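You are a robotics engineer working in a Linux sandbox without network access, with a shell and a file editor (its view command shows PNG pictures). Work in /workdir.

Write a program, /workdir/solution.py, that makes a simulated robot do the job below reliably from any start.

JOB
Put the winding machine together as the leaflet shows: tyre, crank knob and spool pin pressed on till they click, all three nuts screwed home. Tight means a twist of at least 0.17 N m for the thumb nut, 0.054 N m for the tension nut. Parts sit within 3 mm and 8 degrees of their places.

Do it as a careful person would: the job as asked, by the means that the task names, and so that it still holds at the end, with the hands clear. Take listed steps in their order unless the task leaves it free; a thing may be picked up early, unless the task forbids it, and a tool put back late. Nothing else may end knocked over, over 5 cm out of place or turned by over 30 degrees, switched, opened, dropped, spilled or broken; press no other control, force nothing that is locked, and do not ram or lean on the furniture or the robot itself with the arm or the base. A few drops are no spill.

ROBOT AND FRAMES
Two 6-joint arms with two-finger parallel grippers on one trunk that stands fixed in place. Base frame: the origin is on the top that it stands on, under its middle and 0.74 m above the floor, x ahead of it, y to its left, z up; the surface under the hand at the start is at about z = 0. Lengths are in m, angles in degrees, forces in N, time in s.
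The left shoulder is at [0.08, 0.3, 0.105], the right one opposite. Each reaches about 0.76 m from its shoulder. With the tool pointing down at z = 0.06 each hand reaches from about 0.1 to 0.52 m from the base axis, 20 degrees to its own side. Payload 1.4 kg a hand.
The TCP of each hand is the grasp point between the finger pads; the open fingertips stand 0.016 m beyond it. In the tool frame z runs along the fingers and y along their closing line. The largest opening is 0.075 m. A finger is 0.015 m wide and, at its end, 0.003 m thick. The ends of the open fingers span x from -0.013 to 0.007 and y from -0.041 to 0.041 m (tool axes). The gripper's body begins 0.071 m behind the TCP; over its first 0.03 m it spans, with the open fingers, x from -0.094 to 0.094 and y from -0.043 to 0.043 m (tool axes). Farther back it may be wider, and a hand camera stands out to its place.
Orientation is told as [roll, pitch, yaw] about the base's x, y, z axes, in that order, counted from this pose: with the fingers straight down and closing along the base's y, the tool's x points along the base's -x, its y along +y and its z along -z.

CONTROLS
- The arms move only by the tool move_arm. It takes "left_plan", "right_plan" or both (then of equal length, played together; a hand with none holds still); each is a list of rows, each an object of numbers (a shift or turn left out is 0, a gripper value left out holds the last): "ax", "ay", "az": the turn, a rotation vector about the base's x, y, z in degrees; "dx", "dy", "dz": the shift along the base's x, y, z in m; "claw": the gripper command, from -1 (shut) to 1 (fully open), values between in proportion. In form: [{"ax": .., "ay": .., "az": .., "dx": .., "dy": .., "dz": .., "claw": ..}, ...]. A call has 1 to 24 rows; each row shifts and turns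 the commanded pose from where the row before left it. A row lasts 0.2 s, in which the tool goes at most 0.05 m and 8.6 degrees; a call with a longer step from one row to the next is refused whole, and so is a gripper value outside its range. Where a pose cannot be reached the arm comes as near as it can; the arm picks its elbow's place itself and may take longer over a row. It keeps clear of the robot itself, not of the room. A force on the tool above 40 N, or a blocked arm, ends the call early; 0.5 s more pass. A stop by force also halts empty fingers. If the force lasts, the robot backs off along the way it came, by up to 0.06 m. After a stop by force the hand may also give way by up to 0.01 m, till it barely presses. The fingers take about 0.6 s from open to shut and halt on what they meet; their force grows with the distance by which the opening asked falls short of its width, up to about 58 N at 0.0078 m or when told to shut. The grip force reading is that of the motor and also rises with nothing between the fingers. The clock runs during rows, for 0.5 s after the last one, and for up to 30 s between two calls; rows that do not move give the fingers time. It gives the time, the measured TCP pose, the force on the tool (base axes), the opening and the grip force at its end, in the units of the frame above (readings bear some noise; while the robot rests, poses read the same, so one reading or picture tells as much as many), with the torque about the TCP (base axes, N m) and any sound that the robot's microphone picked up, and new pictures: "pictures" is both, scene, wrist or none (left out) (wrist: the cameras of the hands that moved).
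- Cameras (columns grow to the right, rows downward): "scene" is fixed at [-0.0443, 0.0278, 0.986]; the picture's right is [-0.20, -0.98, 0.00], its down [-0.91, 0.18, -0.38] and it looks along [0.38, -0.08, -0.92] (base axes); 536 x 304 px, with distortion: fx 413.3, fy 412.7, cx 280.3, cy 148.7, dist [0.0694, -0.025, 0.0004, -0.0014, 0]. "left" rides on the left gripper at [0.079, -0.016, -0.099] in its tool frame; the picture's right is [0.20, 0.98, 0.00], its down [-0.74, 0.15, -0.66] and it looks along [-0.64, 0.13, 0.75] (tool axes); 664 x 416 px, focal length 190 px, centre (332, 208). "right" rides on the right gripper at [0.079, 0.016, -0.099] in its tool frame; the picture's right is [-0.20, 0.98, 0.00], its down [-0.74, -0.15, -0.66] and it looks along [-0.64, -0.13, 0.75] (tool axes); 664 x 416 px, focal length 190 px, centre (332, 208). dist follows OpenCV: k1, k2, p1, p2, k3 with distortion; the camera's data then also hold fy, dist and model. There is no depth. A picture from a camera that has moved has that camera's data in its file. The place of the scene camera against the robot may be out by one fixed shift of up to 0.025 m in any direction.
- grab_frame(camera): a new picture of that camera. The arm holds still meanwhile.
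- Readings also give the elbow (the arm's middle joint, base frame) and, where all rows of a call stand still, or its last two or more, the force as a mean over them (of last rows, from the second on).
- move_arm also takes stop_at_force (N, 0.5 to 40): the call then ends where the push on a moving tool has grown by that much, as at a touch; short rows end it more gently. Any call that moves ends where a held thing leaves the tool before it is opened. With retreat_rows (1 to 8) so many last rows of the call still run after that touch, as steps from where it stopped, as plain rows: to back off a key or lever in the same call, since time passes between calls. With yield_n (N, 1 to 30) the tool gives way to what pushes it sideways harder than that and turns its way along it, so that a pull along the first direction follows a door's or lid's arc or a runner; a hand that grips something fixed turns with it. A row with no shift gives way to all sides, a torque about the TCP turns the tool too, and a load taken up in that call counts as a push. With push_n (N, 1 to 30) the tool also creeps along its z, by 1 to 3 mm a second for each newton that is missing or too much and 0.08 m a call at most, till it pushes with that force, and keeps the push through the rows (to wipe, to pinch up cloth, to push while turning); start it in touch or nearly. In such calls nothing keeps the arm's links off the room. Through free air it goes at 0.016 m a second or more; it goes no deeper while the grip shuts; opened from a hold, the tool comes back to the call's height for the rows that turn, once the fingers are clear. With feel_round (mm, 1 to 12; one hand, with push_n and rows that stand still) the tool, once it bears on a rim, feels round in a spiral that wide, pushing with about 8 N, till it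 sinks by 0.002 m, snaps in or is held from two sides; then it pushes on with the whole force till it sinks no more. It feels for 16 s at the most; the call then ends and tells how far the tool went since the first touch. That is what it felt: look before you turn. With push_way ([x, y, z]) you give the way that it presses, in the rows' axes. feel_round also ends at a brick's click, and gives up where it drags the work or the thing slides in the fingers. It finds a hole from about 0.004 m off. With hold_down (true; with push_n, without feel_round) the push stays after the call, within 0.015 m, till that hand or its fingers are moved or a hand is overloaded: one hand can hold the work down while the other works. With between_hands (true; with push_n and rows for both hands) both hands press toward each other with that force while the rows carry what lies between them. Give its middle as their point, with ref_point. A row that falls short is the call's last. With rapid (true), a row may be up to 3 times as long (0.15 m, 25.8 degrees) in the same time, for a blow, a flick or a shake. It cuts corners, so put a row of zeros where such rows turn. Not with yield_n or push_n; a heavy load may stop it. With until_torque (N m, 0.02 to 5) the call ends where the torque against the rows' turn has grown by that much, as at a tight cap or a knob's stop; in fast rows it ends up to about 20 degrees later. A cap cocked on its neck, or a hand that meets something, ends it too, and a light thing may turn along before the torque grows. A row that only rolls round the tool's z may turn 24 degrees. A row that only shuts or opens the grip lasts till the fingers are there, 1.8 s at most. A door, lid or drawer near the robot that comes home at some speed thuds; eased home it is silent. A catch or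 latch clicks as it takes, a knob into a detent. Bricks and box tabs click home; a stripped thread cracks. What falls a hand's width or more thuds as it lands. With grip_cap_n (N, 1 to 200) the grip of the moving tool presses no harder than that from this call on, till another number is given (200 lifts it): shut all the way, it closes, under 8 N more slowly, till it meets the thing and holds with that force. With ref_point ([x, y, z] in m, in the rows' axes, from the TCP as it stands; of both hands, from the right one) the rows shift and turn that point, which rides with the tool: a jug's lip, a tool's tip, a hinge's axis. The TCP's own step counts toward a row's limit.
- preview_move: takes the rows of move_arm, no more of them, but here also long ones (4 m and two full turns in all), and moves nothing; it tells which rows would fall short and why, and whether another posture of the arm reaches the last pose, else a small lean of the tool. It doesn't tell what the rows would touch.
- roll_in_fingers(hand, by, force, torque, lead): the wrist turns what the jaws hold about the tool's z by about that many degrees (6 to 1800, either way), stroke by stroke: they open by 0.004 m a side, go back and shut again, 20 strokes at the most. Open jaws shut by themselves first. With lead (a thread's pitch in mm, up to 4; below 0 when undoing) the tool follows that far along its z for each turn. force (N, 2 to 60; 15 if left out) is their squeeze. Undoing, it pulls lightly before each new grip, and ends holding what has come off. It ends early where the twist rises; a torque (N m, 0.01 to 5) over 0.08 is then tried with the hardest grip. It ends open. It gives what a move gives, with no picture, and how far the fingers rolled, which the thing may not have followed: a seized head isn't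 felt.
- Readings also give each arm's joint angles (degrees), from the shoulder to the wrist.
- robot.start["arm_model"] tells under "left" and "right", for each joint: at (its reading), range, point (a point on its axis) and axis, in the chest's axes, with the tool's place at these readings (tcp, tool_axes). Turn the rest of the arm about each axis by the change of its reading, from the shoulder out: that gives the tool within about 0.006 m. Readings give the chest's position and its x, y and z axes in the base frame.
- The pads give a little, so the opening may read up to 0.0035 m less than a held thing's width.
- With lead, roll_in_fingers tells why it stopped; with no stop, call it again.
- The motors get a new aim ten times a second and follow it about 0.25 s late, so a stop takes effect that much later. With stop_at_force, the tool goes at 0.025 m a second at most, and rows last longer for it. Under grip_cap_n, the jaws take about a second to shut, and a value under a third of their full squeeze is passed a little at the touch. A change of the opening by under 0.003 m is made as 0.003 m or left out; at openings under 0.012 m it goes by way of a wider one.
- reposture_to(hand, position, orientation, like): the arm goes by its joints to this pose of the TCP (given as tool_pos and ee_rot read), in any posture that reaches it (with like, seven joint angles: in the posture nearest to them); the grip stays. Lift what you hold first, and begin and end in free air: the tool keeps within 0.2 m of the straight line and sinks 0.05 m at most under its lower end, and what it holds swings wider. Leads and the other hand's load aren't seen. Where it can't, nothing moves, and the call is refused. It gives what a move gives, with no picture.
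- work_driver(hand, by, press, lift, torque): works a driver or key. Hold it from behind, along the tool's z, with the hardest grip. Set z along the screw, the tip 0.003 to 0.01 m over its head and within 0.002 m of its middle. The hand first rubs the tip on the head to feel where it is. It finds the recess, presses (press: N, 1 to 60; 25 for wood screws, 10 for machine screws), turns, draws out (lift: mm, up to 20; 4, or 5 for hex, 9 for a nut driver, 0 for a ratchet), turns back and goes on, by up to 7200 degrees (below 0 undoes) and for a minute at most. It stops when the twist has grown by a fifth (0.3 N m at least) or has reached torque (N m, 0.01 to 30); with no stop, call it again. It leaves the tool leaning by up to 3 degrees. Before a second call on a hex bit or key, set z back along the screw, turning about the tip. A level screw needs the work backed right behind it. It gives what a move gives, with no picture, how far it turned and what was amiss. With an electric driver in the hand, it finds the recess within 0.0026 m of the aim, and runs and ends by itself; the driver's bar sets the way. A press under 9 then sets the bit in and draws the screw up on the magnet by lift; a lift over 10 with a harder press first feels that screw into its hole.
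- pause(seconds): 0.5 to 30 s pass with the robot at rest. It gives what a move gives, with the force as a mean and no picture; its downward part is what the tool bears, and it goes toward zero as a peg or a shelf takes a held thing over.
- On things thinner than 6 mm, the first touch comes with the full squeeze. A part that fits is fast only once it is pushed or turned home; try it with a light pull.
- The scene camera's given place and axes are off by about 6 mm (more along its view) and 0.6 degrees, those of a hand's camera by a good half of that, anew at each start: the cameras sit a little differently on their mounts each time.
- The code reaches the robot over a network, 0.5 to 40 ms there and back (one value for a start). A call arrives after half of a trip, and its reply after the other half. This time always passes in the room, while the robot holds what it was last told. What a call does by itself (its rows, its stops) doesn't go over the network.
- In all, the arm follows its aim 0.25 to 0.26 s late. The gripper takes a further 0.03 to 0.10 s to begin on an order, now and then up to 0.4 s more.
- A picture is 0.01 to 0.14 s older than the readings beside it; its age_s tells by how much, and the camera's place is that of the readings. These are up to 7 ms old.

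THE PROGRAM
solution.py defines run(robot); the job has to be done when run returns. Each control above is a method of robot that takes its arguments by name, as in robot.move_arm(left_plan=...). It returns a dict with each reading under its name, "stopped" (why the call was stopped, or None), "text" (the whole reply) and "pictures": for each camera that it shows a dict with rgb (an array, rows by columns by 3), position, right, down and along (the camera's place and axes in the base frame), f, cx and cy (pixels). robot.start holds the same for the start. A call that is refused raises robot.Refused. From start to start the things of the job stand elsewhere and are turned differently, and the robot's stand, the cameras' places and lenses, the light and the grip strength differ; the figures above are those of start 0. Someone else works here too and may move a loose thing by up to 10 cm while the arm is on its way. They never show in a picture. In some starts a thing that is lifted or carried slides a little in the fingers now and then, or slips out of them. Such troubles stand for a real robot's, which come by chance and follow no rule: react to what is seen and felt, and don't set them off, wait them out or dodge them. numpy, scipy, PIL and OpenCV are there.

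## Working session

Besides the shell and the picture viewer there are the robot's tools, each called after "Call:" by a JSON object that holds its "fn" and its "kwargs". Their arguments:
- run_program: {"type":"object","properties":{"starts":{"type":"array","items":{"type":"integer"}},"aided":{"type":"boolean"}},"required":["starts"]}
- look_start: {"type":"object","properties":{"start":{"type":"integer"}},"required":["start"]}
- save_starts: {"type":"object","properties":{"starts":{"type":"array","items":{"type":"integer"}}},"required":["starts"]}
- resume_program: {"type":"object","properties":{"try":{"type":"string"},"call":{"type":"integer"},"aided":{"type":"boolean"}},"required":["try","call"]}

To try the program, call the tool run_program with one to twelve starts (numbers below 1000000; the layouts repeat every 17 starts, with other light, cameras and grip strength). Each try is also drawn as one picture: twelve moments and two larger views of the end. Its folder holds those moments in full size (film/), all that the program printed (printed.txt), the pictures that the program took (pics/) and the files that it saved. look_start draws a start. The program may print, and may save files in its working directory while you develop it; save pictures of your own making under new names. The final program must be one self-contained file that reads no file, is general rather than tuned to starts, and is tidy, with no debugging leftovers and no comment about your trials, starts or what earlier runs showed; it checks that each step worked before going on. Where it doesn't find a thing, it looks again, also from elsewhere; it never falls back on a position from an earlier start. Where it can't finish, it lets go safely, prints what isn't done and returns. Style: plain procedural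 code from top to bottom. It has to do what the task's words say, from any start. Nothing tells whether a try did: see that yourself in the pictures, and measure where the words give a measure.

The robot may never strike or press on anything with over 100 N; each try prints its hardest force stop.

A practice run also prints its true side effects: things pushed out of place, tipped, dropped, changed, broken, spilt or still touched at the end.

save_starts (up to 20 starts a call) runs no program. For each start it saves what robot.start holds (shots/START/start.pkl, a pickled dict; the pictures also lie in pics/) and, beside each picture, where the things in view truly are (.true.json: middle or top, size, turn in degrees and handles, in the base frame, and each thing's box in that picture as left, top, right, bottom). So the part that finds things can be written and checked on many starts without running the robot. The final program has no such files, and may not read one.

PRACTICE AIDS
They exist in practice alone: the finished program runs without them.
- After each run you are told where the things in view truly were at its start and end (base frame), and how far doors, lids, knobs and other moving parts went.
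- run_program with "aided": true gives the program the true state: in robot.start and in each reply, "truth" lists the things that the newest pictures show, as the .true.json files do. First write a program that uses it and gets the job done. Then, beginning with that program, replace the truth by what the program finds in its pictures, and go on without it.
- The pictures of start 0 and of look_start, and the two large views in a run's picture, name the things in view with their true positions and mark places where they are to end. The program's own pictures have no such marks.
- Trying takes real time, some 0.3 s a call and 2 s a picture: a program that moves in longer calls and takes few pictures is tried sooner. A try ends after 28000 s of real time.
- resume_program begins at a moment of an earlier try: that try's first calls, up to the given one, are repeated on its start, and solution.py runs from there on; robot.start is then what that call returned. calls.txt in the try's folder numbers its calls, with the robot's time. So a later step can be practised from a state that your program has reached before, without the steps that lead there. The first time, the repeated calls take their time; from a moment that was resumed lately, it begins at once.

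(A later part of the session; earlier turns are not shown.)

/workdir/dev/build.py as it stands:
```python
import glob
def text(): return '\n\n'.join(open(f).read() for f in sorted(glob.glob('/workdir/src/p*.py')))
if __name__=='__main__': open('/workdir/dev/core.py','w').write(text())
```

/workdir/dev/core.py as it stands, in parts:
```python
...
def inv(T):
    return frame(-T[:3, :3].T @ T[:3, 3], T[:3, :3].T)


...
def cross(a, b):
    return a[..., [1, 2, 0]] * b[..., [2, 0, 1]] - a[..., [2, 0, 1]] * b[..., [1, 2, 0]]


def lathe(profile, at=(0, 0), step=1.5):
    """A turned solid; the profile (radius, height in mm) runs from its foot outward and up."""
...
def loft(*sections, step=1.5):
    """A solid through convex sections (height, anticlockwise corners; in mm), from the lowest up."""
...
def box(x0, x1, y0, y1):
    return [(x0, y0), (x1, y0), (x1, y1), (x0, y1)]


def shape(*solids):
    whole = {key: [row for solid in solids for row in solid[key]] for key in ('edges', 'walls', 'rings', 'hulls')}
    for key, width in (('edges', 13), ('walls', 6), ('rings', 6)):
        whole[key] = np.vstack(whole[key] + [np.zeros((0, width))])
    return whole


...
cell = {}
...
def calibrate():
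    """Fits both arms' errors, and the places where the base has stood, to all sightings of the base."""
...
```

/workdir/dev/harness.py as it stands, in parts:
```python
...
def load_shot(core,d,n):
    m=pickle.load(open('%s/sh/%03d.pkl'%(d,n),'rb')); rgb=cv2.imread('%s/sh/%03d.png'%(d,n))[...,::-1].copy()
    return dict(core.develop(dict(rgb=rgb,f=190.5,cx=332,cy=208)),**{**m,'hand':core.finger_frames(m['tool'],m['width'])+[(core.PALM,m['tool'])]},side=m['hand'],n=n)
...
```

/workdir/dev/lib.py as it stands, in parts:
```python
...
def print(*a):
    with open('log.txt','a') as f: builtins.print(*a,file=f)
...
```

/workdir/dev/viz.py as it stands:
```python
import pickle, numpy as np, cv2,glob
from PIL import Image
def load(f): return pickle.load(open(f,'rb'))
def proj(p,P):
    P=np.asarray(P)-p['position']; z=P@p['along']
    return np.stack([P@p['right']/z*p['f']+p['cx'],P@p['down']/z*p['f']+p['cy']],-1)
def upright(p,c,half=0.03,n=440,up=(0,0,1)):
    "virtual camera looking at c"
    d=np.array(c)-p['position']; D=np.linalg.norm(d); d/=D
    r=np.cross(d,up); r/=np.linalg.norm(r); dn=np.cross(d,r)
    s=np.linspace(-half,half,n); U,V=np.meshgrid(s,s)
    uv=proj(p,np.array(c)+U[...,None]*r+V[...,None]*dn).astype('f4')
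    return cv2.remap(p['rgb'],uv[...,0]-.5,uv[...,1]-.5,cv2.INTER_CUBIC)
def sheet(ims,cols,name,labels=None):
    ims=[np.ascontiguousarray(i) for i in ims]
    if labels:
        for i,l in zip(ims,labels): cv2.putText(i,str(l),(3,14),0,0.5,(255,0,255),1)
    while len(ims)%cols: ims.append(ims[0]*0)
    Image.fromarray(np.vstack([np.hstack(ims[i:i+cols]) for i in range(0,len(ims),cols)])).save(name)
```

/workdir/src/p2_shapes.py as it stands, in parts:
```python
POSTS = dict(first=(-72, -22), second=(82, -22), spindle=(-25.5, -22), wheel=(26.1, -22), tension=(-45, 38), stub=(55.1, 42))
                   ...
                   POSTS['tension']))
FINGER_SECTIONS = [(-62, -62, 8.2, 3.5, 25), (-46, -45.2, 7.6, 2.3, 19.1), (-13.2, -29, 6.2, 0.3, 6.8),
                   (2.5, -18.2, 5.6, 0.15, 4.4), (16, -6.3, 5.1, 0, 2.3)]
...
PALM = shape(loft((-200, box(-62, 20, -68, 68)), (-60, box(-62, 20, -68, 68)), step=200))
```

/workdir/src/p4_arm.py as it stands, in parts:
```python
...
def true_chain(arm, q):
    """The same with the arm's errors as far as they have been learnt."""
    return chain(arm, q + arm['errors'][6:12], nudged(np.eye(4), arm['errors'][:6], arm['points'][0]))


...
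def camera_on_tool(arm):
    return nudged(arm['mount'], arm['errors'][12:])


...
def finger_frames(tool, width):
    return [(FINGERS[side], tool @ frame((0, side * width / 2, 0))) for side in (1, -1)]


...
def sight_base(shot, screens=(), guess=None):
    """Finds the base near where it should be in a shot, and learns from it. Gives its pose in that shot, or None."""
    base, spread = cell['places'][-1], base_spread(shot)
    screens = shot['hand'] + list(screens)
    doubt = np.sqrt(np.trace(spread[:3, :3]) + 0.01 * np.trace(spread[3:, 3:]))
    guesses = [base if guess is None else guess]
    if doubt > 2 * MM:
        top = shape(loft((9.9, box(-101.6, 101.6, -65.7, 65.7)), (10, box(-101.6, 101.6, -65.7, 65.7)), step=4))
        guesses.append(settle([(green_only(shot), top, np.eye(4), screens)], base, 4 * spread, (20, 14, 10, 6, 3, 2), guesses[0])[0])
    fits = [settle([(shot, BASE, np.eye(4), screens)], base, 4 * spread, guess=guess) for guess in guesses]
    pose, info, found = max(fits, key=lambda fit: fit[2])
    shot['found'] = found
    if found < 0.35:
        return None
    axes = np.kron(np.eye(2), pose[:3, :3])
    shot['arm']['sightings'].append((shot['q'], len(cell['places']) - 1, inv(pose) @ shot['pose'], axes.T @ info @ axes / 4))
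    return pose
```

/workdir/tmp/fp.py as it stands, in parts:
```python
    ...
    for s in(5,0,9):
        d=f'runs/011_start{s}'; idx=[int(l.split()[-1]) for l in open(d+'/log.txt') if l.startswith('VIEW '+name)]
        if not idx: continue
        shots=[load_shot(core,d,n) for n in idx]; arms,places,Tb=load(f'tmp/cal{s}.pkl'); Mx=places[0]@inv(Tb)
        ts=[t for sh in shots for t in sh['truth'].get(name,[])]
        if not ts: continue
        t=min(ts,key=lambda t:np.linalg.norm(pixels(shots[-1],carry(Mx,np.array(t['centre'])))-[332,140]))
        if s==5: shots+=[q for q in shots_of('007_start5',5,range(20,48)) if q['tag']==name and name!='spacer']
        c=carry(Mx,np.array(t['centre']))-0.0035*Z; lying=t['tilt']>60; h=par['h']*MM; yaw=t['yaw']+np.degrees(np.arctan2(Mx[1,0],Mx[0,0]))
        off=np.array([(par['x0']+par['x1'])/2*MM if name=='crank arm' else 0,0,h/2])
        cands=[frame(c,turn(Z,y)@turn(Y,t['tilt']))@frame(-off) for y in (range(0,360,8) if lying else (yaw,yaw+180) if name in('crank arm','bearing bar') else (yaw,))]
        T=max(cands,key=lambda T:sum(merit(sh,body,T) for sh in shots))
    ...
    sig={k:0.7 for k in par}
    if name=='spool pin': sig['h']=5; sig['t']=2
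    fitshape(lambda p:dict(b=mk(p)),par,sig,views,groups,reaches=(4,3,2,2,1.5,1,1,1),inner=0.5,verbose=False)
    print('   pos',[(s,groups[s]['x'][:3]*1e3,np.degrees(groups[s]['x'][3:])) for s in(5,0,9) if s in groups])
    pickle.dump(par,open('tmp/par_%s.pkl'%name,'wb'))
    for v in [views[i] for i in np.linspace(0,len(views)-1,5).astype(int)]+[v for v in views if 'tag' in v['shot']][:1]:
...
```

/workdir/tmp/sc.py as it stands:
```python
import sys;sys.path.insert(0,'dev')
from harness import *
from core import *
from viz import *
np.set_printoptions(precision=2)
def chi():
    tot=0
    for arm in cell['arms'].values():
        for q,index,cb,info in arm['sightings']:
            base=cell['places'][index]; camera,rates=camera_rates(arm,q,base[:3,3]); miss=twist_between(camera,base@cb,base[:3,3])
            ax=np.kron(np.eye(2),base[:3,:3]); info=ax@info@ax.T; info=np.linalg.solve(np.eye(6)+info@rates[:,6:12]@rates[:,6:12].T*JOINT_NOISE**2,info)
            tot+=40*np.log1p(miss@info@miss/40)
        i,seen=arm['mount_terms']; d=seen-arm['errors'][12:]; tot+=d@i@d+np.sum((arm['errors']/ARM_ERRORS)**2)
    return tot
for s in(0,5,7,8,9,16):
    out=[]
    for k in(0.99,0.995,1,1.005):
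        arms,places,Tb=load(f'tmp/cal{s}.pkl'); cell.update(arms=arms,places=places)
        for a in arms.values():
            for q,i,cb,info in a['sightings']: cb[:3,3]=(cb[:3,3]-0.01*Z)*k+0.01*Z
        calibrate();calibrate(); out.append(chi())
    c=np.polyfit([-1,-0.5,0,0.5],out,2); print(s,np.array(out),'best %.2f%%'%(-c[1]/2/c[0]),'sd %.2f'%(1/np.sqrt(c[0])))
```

View /workdir/tmp/a.png

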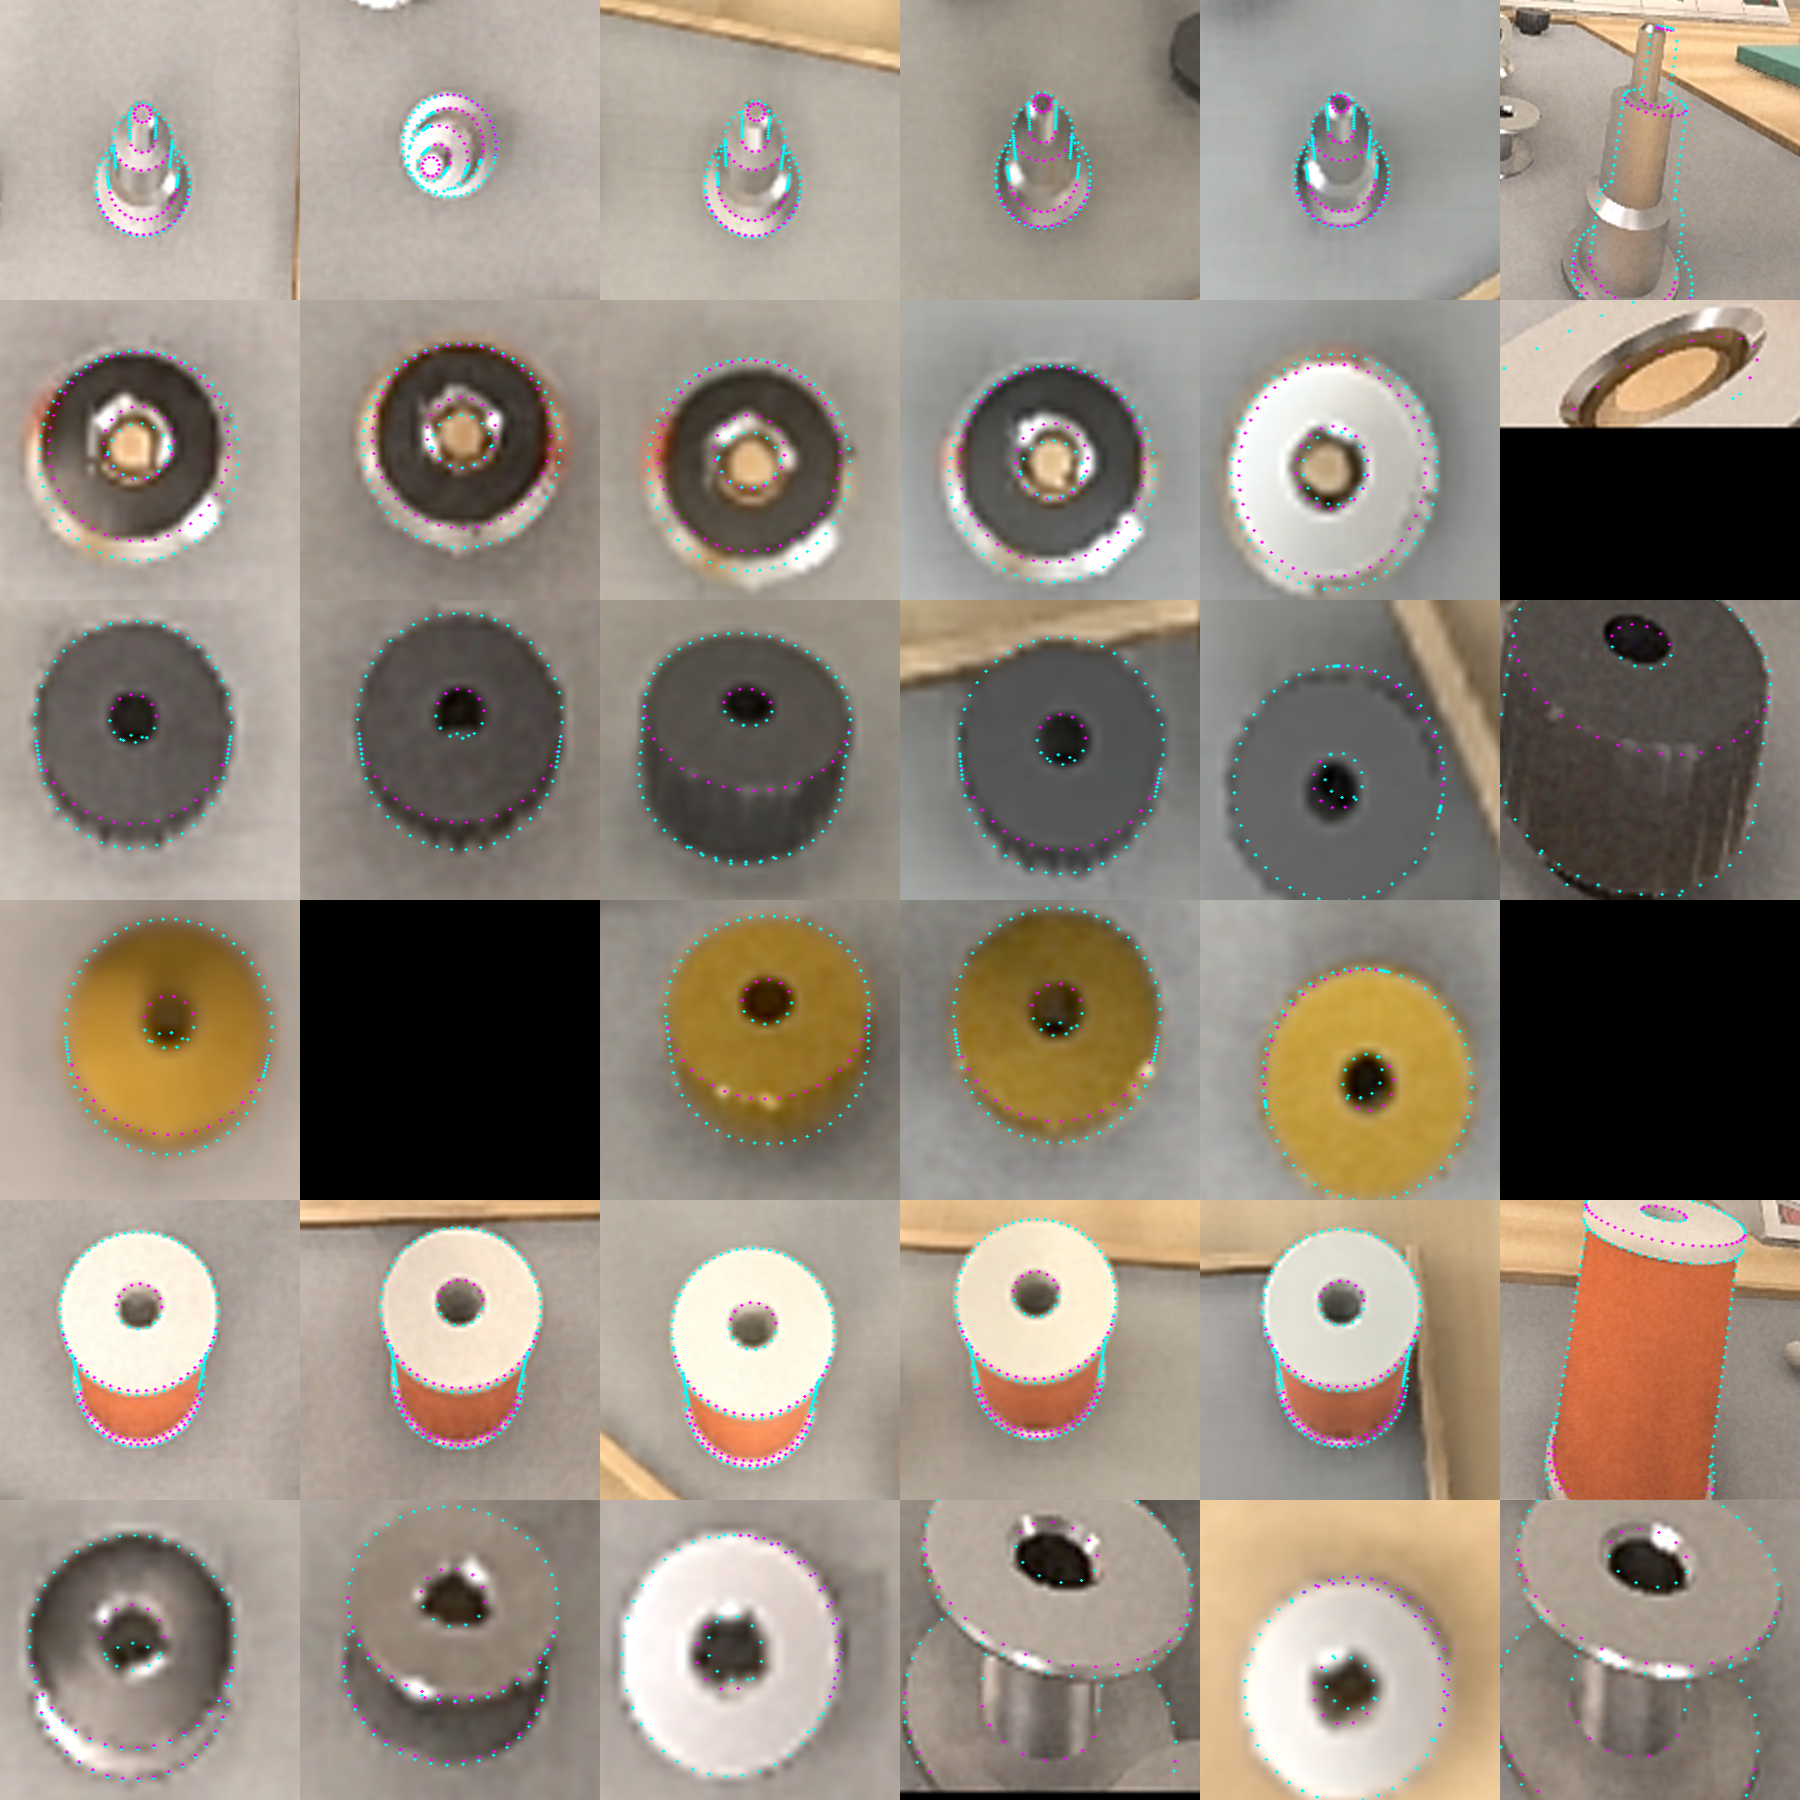

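```bash
cd /workdir; python - <<'E'
s=open('src/p2_shapes.py').read()
a=s.index('POSTS ='); b=s.index('FINGER_SECTIONS =')
s='''POSTS = dict(first=(-71.9, -22), second=(82, -22), spindle=(-25.5, -22), wheel=(26.1, -22), tension=(-44.9, 38), stub=(55, 42))
DECK = 13
DECK_OUTLINE = box(-101.2, 101.2, -65.4, 65.4)


def post(name, radius, top):
    return lathe([(0, DECK), (radius, DECK), (radius, top - 1.5), (radius - 1, top), (0, top)], POSTS[name])


BASE = shape(loft((2.3, box(-101.3, 101.3, -65.5, 65.5)), (DECK, DECK_OUTLINE), step=3),
             post('first', 2.9, 53), post('second', 2.9, 53), post('spindle', 2.8, 29.2), post('wheel', 2.8, 29.2), post('stub', 2.8, 21.2),
             lathe([(0, DECK), (7.8, DECK), (7.8, 20.9), (3.4, 20.9), (3.4, 33.3), (2.4, 34.3), (2.4, 43.4), (1.4, 44.6), (0, 44.6)],
                   POSTS['tension']))
'''+s[b:]
open('src/p2_shapes.py','w').write(s)
s=open('src/p4_arm.py').read()
s=s.replace("loft((9.9, box(-101.6, 101.6, -65.7, 65.7)), (10, box(-101.6, 101.6, -65.7, 65.7)), step=4)","loft((DECK - 0.1, DECK_OUTLINE), (DECK, DECK_OUTLINE), step=4)")
open('src/p4_arm.py','w').write(s)
s=open('tmp/fp.py').read()
s=s.replace("shots=[load_shot(core,d,n) for n in idx]; arms,places,Tb=load(f'tmp/cal{s}.pkl'); Mx=places[0]@inv(Tb)",
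"""shots=[load_shot(core,d,n) for n in idx]; arms,places,Tb=load(f'tmp/cal{s}.pkl'); Mx=places[0]@inv(Tb)
        for sh in shots:
            A=arms[sh['side']]; tool=true_chain(A,sh['q'])[0]; sh.update(pose=tool@camera_on_tool(A),hand=finger_frames(tool,sh['width'])+[(PALM,tool)])""")
s=s.replace("-0.0035*Z","").replace("if l.startswith('VIEW '+name)]","if l.startswith('VIEW '+name) or name=='spool pin' and l.startswith(('VIEW winder spool','VIEW tension'))]")
s=s.replace("        if not ts: continue","""        if name=='spool pin':
            if s!=5: continue
            ts=[dict(centre=[0.4075,0.2475,0.013],tilt=99,yaw=0,size=[.017,.017,.055],foot_top_z=0)]
        if not ts: continue""")
s=s.replace("range(0,360,8)","range(0,360,3)")
open('tmp/fp.py','w').write(s)
E
python dev/build.py; export OMP_NUM_THREADS=1 OPENBLAS_NUM_THREADS=1; python tmp/c1.py 0 5 7 8 9 16 | grep -E "^\[0\.[0-9]+ +0"; python tmp/sc.py;  python - <<'E'
import pickle,glob
for f in glob.glob('/workdir/runs/011*/truth.pkl'): print(pickle.load(open(f,'rb')).get('spool pin'))
E
grep -h -o '"name": "spool pin[^}]*' shots/*/pics/*.true.json | head -5
python tmp/fp.py 'winder spindle' 'tension nut' 'thumb nut' 'winder spool' 'steel bobbin' | grep -v "\] [0-9]* \["; python tmp/fp.py 'spacer' 'rubber tyre' 'drive wheel' 'crank arm' 'bearing bar' 'crank knob' 'spool pin' | grep -v "\] [0-9]* \["
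```

```text
[0.64 0.54 0.67 0.14 0.15 0.12]
[0.79 0.52 0.54 0.12 0.18 0.12]
[0.56 0.68 0.75 0.18 0.17 0.14]
[0.71 0.6  0.52 0.13 0.15 0.11]
[0.64 0.61 0.51 0.11 0.13 0.11]
[0.63 0.58 0.41 0.12 0.15 0.13]
0 [298.16 265.1  259.45 281.03] best -0.15% sd 0.14
5 [328.7  298.24 294.36 316.66] best -0.17% sd 0.14
7 [341.95 313.43 308.41 326.61] best -0.14% sd 0.15
8 [331.05 291.13 276.82 288.33] best 0.03% sd 0.14
9 [259.16 226.77 218.76 235.21] best -0.09% sd 0.14
16 [266.81 244.84 248.86 278.66] best -0.33% sd 0.14
None
None
None
"name": "spool pin", "centre": [0.397, 0.261, 0.013], "size": [0.02, 0.02, 0.057], "yaw": -48.0, "tilt": 99, "foot_top_z": [-0.001, 0.028], "box": [282, 120, 330, 153]
"name": "spool pin", "centre": [0.397, 0.261, 0.013], "size": [0.02, 0.02, 0.057], "yaw": -48.0, "tilt": 99, "foot_top_z": [-0.001, 0.028]
"name": "spool pin", "centre": [0.397, 0.261, 0.013], "size": [0.02, 0.02, 0.057], "yaw": -48.0, "tilt": 99, "foot_top_z": [-0.001, 0.028], "box": [237, 97, 253, 103]
"name": "spool pin", "centre": [0.202, 0.081, 0.015], "size": [0.02, 0.02, 0.057], "yaw": 154.0, "tilt": 94, "foot_top_z": [0.003, 0.027]
"name": "spool pin", "centre": [0.202, 0.081, 0.015], "size": [0.02, 0.02, 0.057], "yaw": 154.0, "tilt": 94, "foot_top_z": [0.003, 0.027]
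fr=10.90(0.03) ft=1.56(0.10) sr=7.93(0.03) st=12.28(0.11) ct=14.56(0.36) br=5.93(0.03) bt=31.12(0.12) pr=2.55(0.03) h=45.58(0.15)
   pos [(5, array([0.5, 0.9, 0.3]), array([ 0.2, -0.1,  0. ])), (0, array([-0.9,  0.7,  0.7]), array([ 0.1, -0. ,  0. ])), (9, array([-0.8,  1.2,  0.4]), array([ 0., -0.,  0.]))]
r=10.54(0.03) cr=7.29(0.30) ct=4.10(0.35) hr=2.50(0.04) h=13.35(0.35)
   pos [(5, array([1.4, 0.1, 0.4]), array([-0., -0., -0.])), (0, array([-1.4,  0.8,  0.2]), array([-0.,  0., -0.])), (9, array([-1.4,  1.4, -0.2]), array([-0.,  0., -0.]))]
r=11.84(0.03) cr=8.45(0.32) ct=4.69(0.39) hr=2.91(0.04) h=13.53(0.39)
   pos [(5, array([-1.9, -1.5,  0. ]), array([ 0.,  0., -0.])), (0, array([-0.5, -1.8,  1.5]), array([-0.,  0., -0.])), (9, array([-1.7, -1.1,  2. ]), array([-0.,  0.,  0.]))]
r=13.86(0.04) t=2.48(0.05) br=13.08(0.03) hr=3.96(0.04) h=41.14(0.14)
   pos [(5, array([1.9, 0.4, 0.8]), array([ 0.1, -0.2, -0. ])), (0, array([-1.9,  1.7,  1.8]), array([ 0.2, -0.1,  0. ])), (9, array([-0.9,  1.3,  0.5]), array([ 0.1,  0.2, -0. ]))]
r=9.97(0.03) t=0.63(0.06) br=4.36(0.09) hr=3.11(0.07) h=11.25(0.11)
   pos [(5, array([0.8, 0.6, 0.1]), array([ 0. , -0.1,  0. ])), (0, array([-1.1,  0.5,  0.4]), array([ 0.,  0., -0.]))]
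r=7.59(0.03) hr=3.22(0.06) h=18.92(0.11)
   pos [(5, array([-1.9, -1.4,  0.8]), array([ 0. , -0.1,  0. ])), (0, array([ 0.7, -1.6,  0.8]), array([  0.1,   0.4, -14.1])), (9, array([-1.6, -1.4,  2.4]), array([-0. ,  0.1, -0. ]))]
r=12.81(0.04) hr=8.06(0.04) c=0.14(0.06) h=7.21(0.15)
   pos [(0, array([-1.6,  0.4,  1.6]), array([0.1, 0. , 0. ])), (9, array([-0.3,  1.5,  0.3]), array([ 0.,  0., -0.]))]
r=37.50(0.08) t=11.15(0.05) ri=31.65(0.07) w=5.06(0.07) cr=11.68(0.04) ct=8.43(0.11) br=8.80(0.03) bt=35.24(0.11) a=4.46(0.03) h=45.52(0.12)
   pos [(5, array([-0.8, -0.5,  0.2]), array([0.1, 0.1, 1.6])), (0, array([ 0.4, -0.7,  0.6]), array([-0.1,  0. ,  0.6])), (9, array([-0.5, -0.4,  1.1]), array([-0.1, -0. ,  0. ]))]
x0=-9.86(0.08) x1=35.67(0.11) w0=9.61(0.04) w1=7.25(0.05) c=4.42(0.11) t=8.68(0.09) a=4.61(0.05) px=27.62(0.11) pr=2.99(0.05) h=18.60(0.20)
   pos [(5, array([-0.7, -0.4,  0.2]), array([-0. , -0. ,  4.3])), (0, array([-0.1, -1.7,  0.1]), array([ 0. , -0. ,  0.1])), (9, array([-1.5, -0.7,  1.7]), array([-0., -0.,  0.]))]
l=90.41(0.19) w=15.00(0.03) h=7.49(0.03) r0=3.21(0.04) r1=6.34(0.03) r2=9.35(0.03) x0=-76.58(0.17) x1=-30.67(0.10) x2=20.64(0.08) x3=76.28(0.17)
   pos [(5, array([-0.7, -1.7,  0.3]), array([ 0.2, -0.4,  0.2])), (0, array([ 1.2, -0.8,  0.7]), array([-0.1, -0.3,  0.1])), (9, array([-1. , -2.3,  1.9]), array([-0.2, -0.4,  0. ]))]
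hr=3.92(0.08) r0=6.38(0.08) r1=6.84(0.11) z1=5.23(0.60) r2=8.33(0.06) z2=13.38(0.43) r3=8.12(0.08) z3=22.42(0.23) r4=5.67(0.13) h=26.72(0.14)
   pos [(5, array([0.3, 0.8, 0.7]), array([-0.4, -0.4,  5. ])), (0, array([ 0.5,  0.5, -0.6]), array([1.5, 0.1, 4.5])), (9, array([ 0.2, -0.9, -0.8]), array([-0.4,  0.4, -0.1]))]
spool pin 5 [0.017, 0.017, 0.055] 99 0 15
hr=3.68(0.10) r=9.90(0.03) t=11.47(0.05) pr=2.96(0.01) h=56.71(0.15)
   pos [(5, array([0.8, 0.8, 0.2]), array([ 0.2, -0.4,  0.3]))]
```

View /workdir/tmp/a.png

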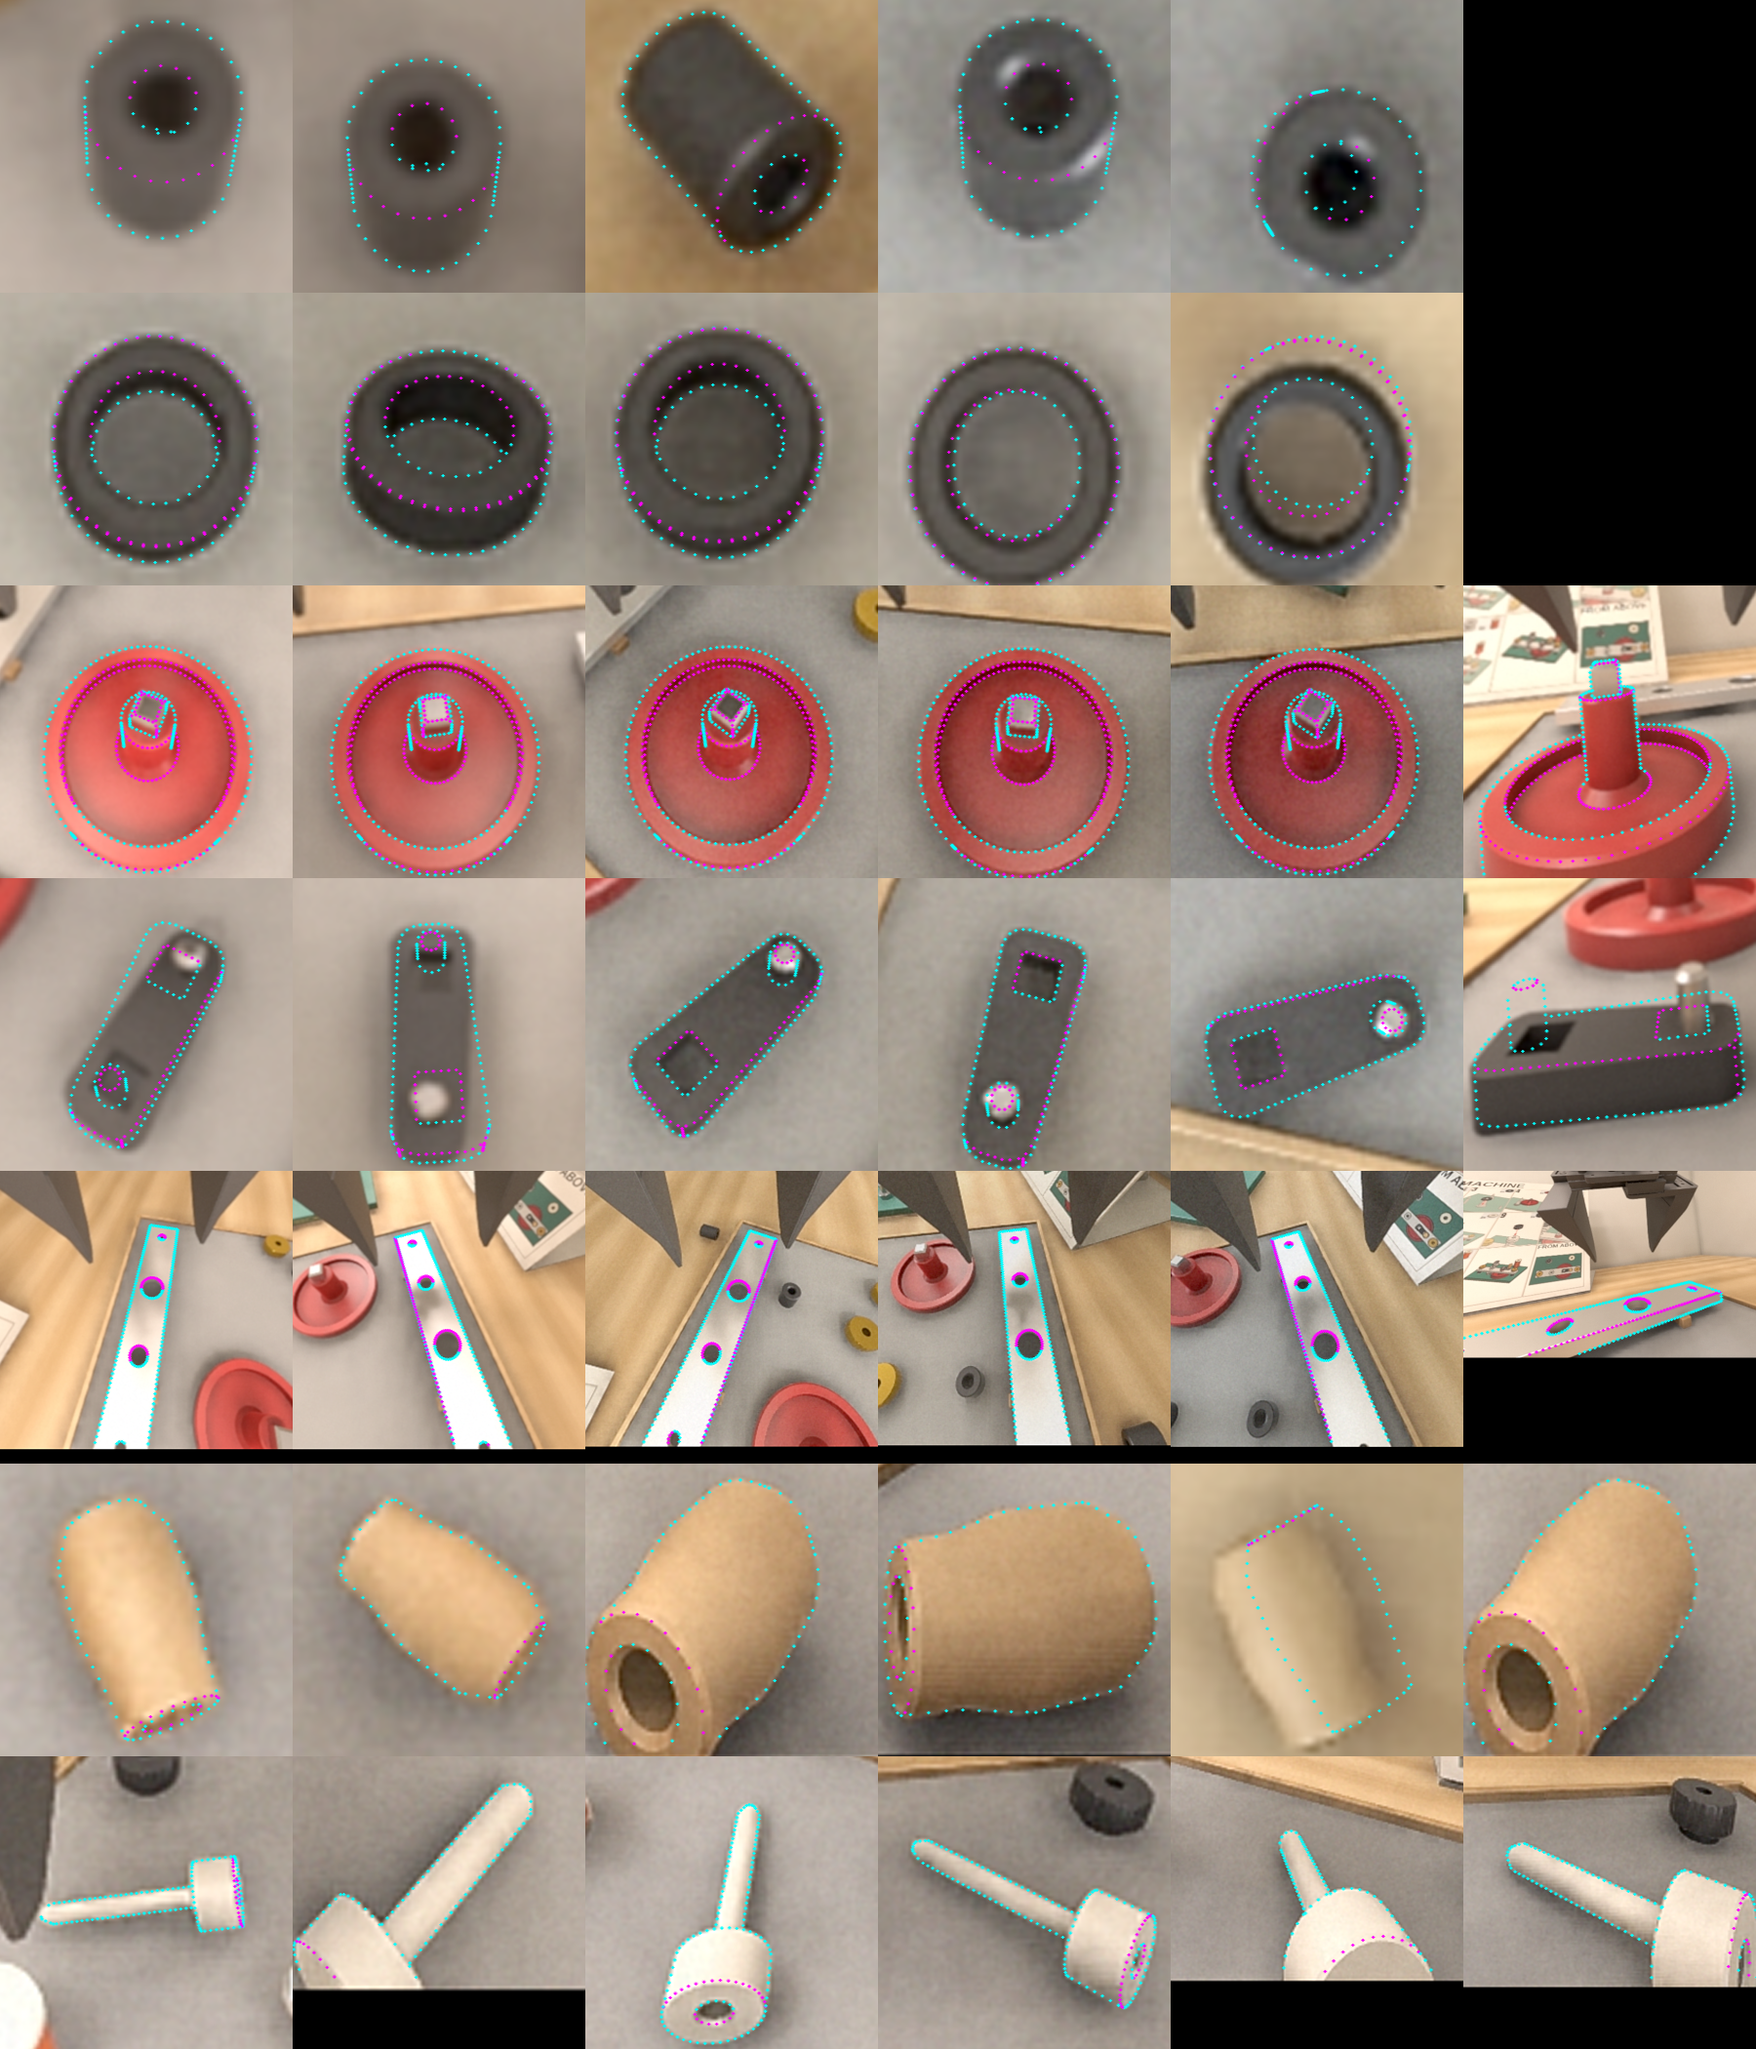

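```bash
cd /workdir; cat > tmp/sc2.py <<'E'
import sys;sys.path.insert(0,'dev')
from harness import *
from core import *
from viz import *
np.set_printoptions(precision=2)
D=[]
for s in(0,5,7,8,9,16):
    arms,places,Tb=load(f'tmp/cal{s}.pkl'); cell.update(arms=arms,places=places); seen={h:a['mount_terms'][1] for h,a in arms.items()}
    for a in arms.values(): a['mount_terms']=(np.diag([0,0,0,1e6,1e6,1e6]),seen[a['hand']])
    calibrate();calibrate()
    for h,a in arms.items():
        d=a['errors'][12:]-seen[h]; tip=d[:3]+np.cross(d[3:],[0,0,0.01]-a['mount'][:3,3]); D.append(np.r_[d,tip]*1e3*[1,a['side'],1,a['side'],1,a['side'],1,a['side'],1])
        print(s,h[0],D[-1],np.sqrt(np.diag(a['covariance']))[12:15]*1e3)
print(np.mean(D,0),np.std(D,0))
E
python tmp/sc2.py
```

```text
0 l [-0.08 -0.19 -0.39 -1.29 -0.61  0.05 -0.15 -0.05 -0.45] [0.17 0.19 0.64]
0 r [ 0.    0.07 -1.49 -1.87 -0.83 -0.04 -0.09  0.28 -1.59] [0.2  0.24 0.65]
5 l [ 0.01 -0.12 -0.6  -2.36 -0.48  0.05 -0.05  0.14 -0.67] [0.17 0.2  0.62]
5 r [-0.09  0.21 -1.98 -1.1  -1.26  0.05 -0.23  0.33 -2.1 ] [0.21 0.23 0.64]
7 l [ 0.39  0.11  0.45 -2.26 -2.41  0.01  0.12  0.35  0.22] [0.17 0.22 0.68]
7 r [ 0.17 -0.29 -0.36 -1.15 -0.87  0.05  0.08 -0.17 -0.45] [0.18 0.23 0.7 ]
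8 l [-0.04  0.08 -1.05  0.51  2.    0.04  0.18  0.03 -0.88] [0.16 0.2  0.66]
8 r [ 0.14 -0.27 -0.27 -1.49 -1.17  0.08  0.01 -0.11 -0.39] [0.2  0.22 0.56]
9 l [-0.24  0.17  0.55 -0.43  0.38  0.09 -0.2   0.21  0.57] [0.17 0.2  0.66]
9 r [ 0.48  0.11 -0.4   0.16  0.09 -0.03  0.49  0.09 -0.39] [0.19 0.24 0.73]
16 l [ 0.43 -0.11  0.64 -3.77 -0.87 -0.05  0.33  0.31  0.51] [0.2  0.23 0.75]
16 r [ 0.26  0.09 -2.61 -0.5  -2.25  0.03  0.01  0.14 -2.8 ] [0.18 0.22 0.6 ]
[ 0.12 -0.01 -0.63 -1.3  -0.69  0.03  0.04  0.13 -0.7 ] [0.22 0.17 0.96 1.13 1.12 0.05 0.21 0.17 0.98]
```

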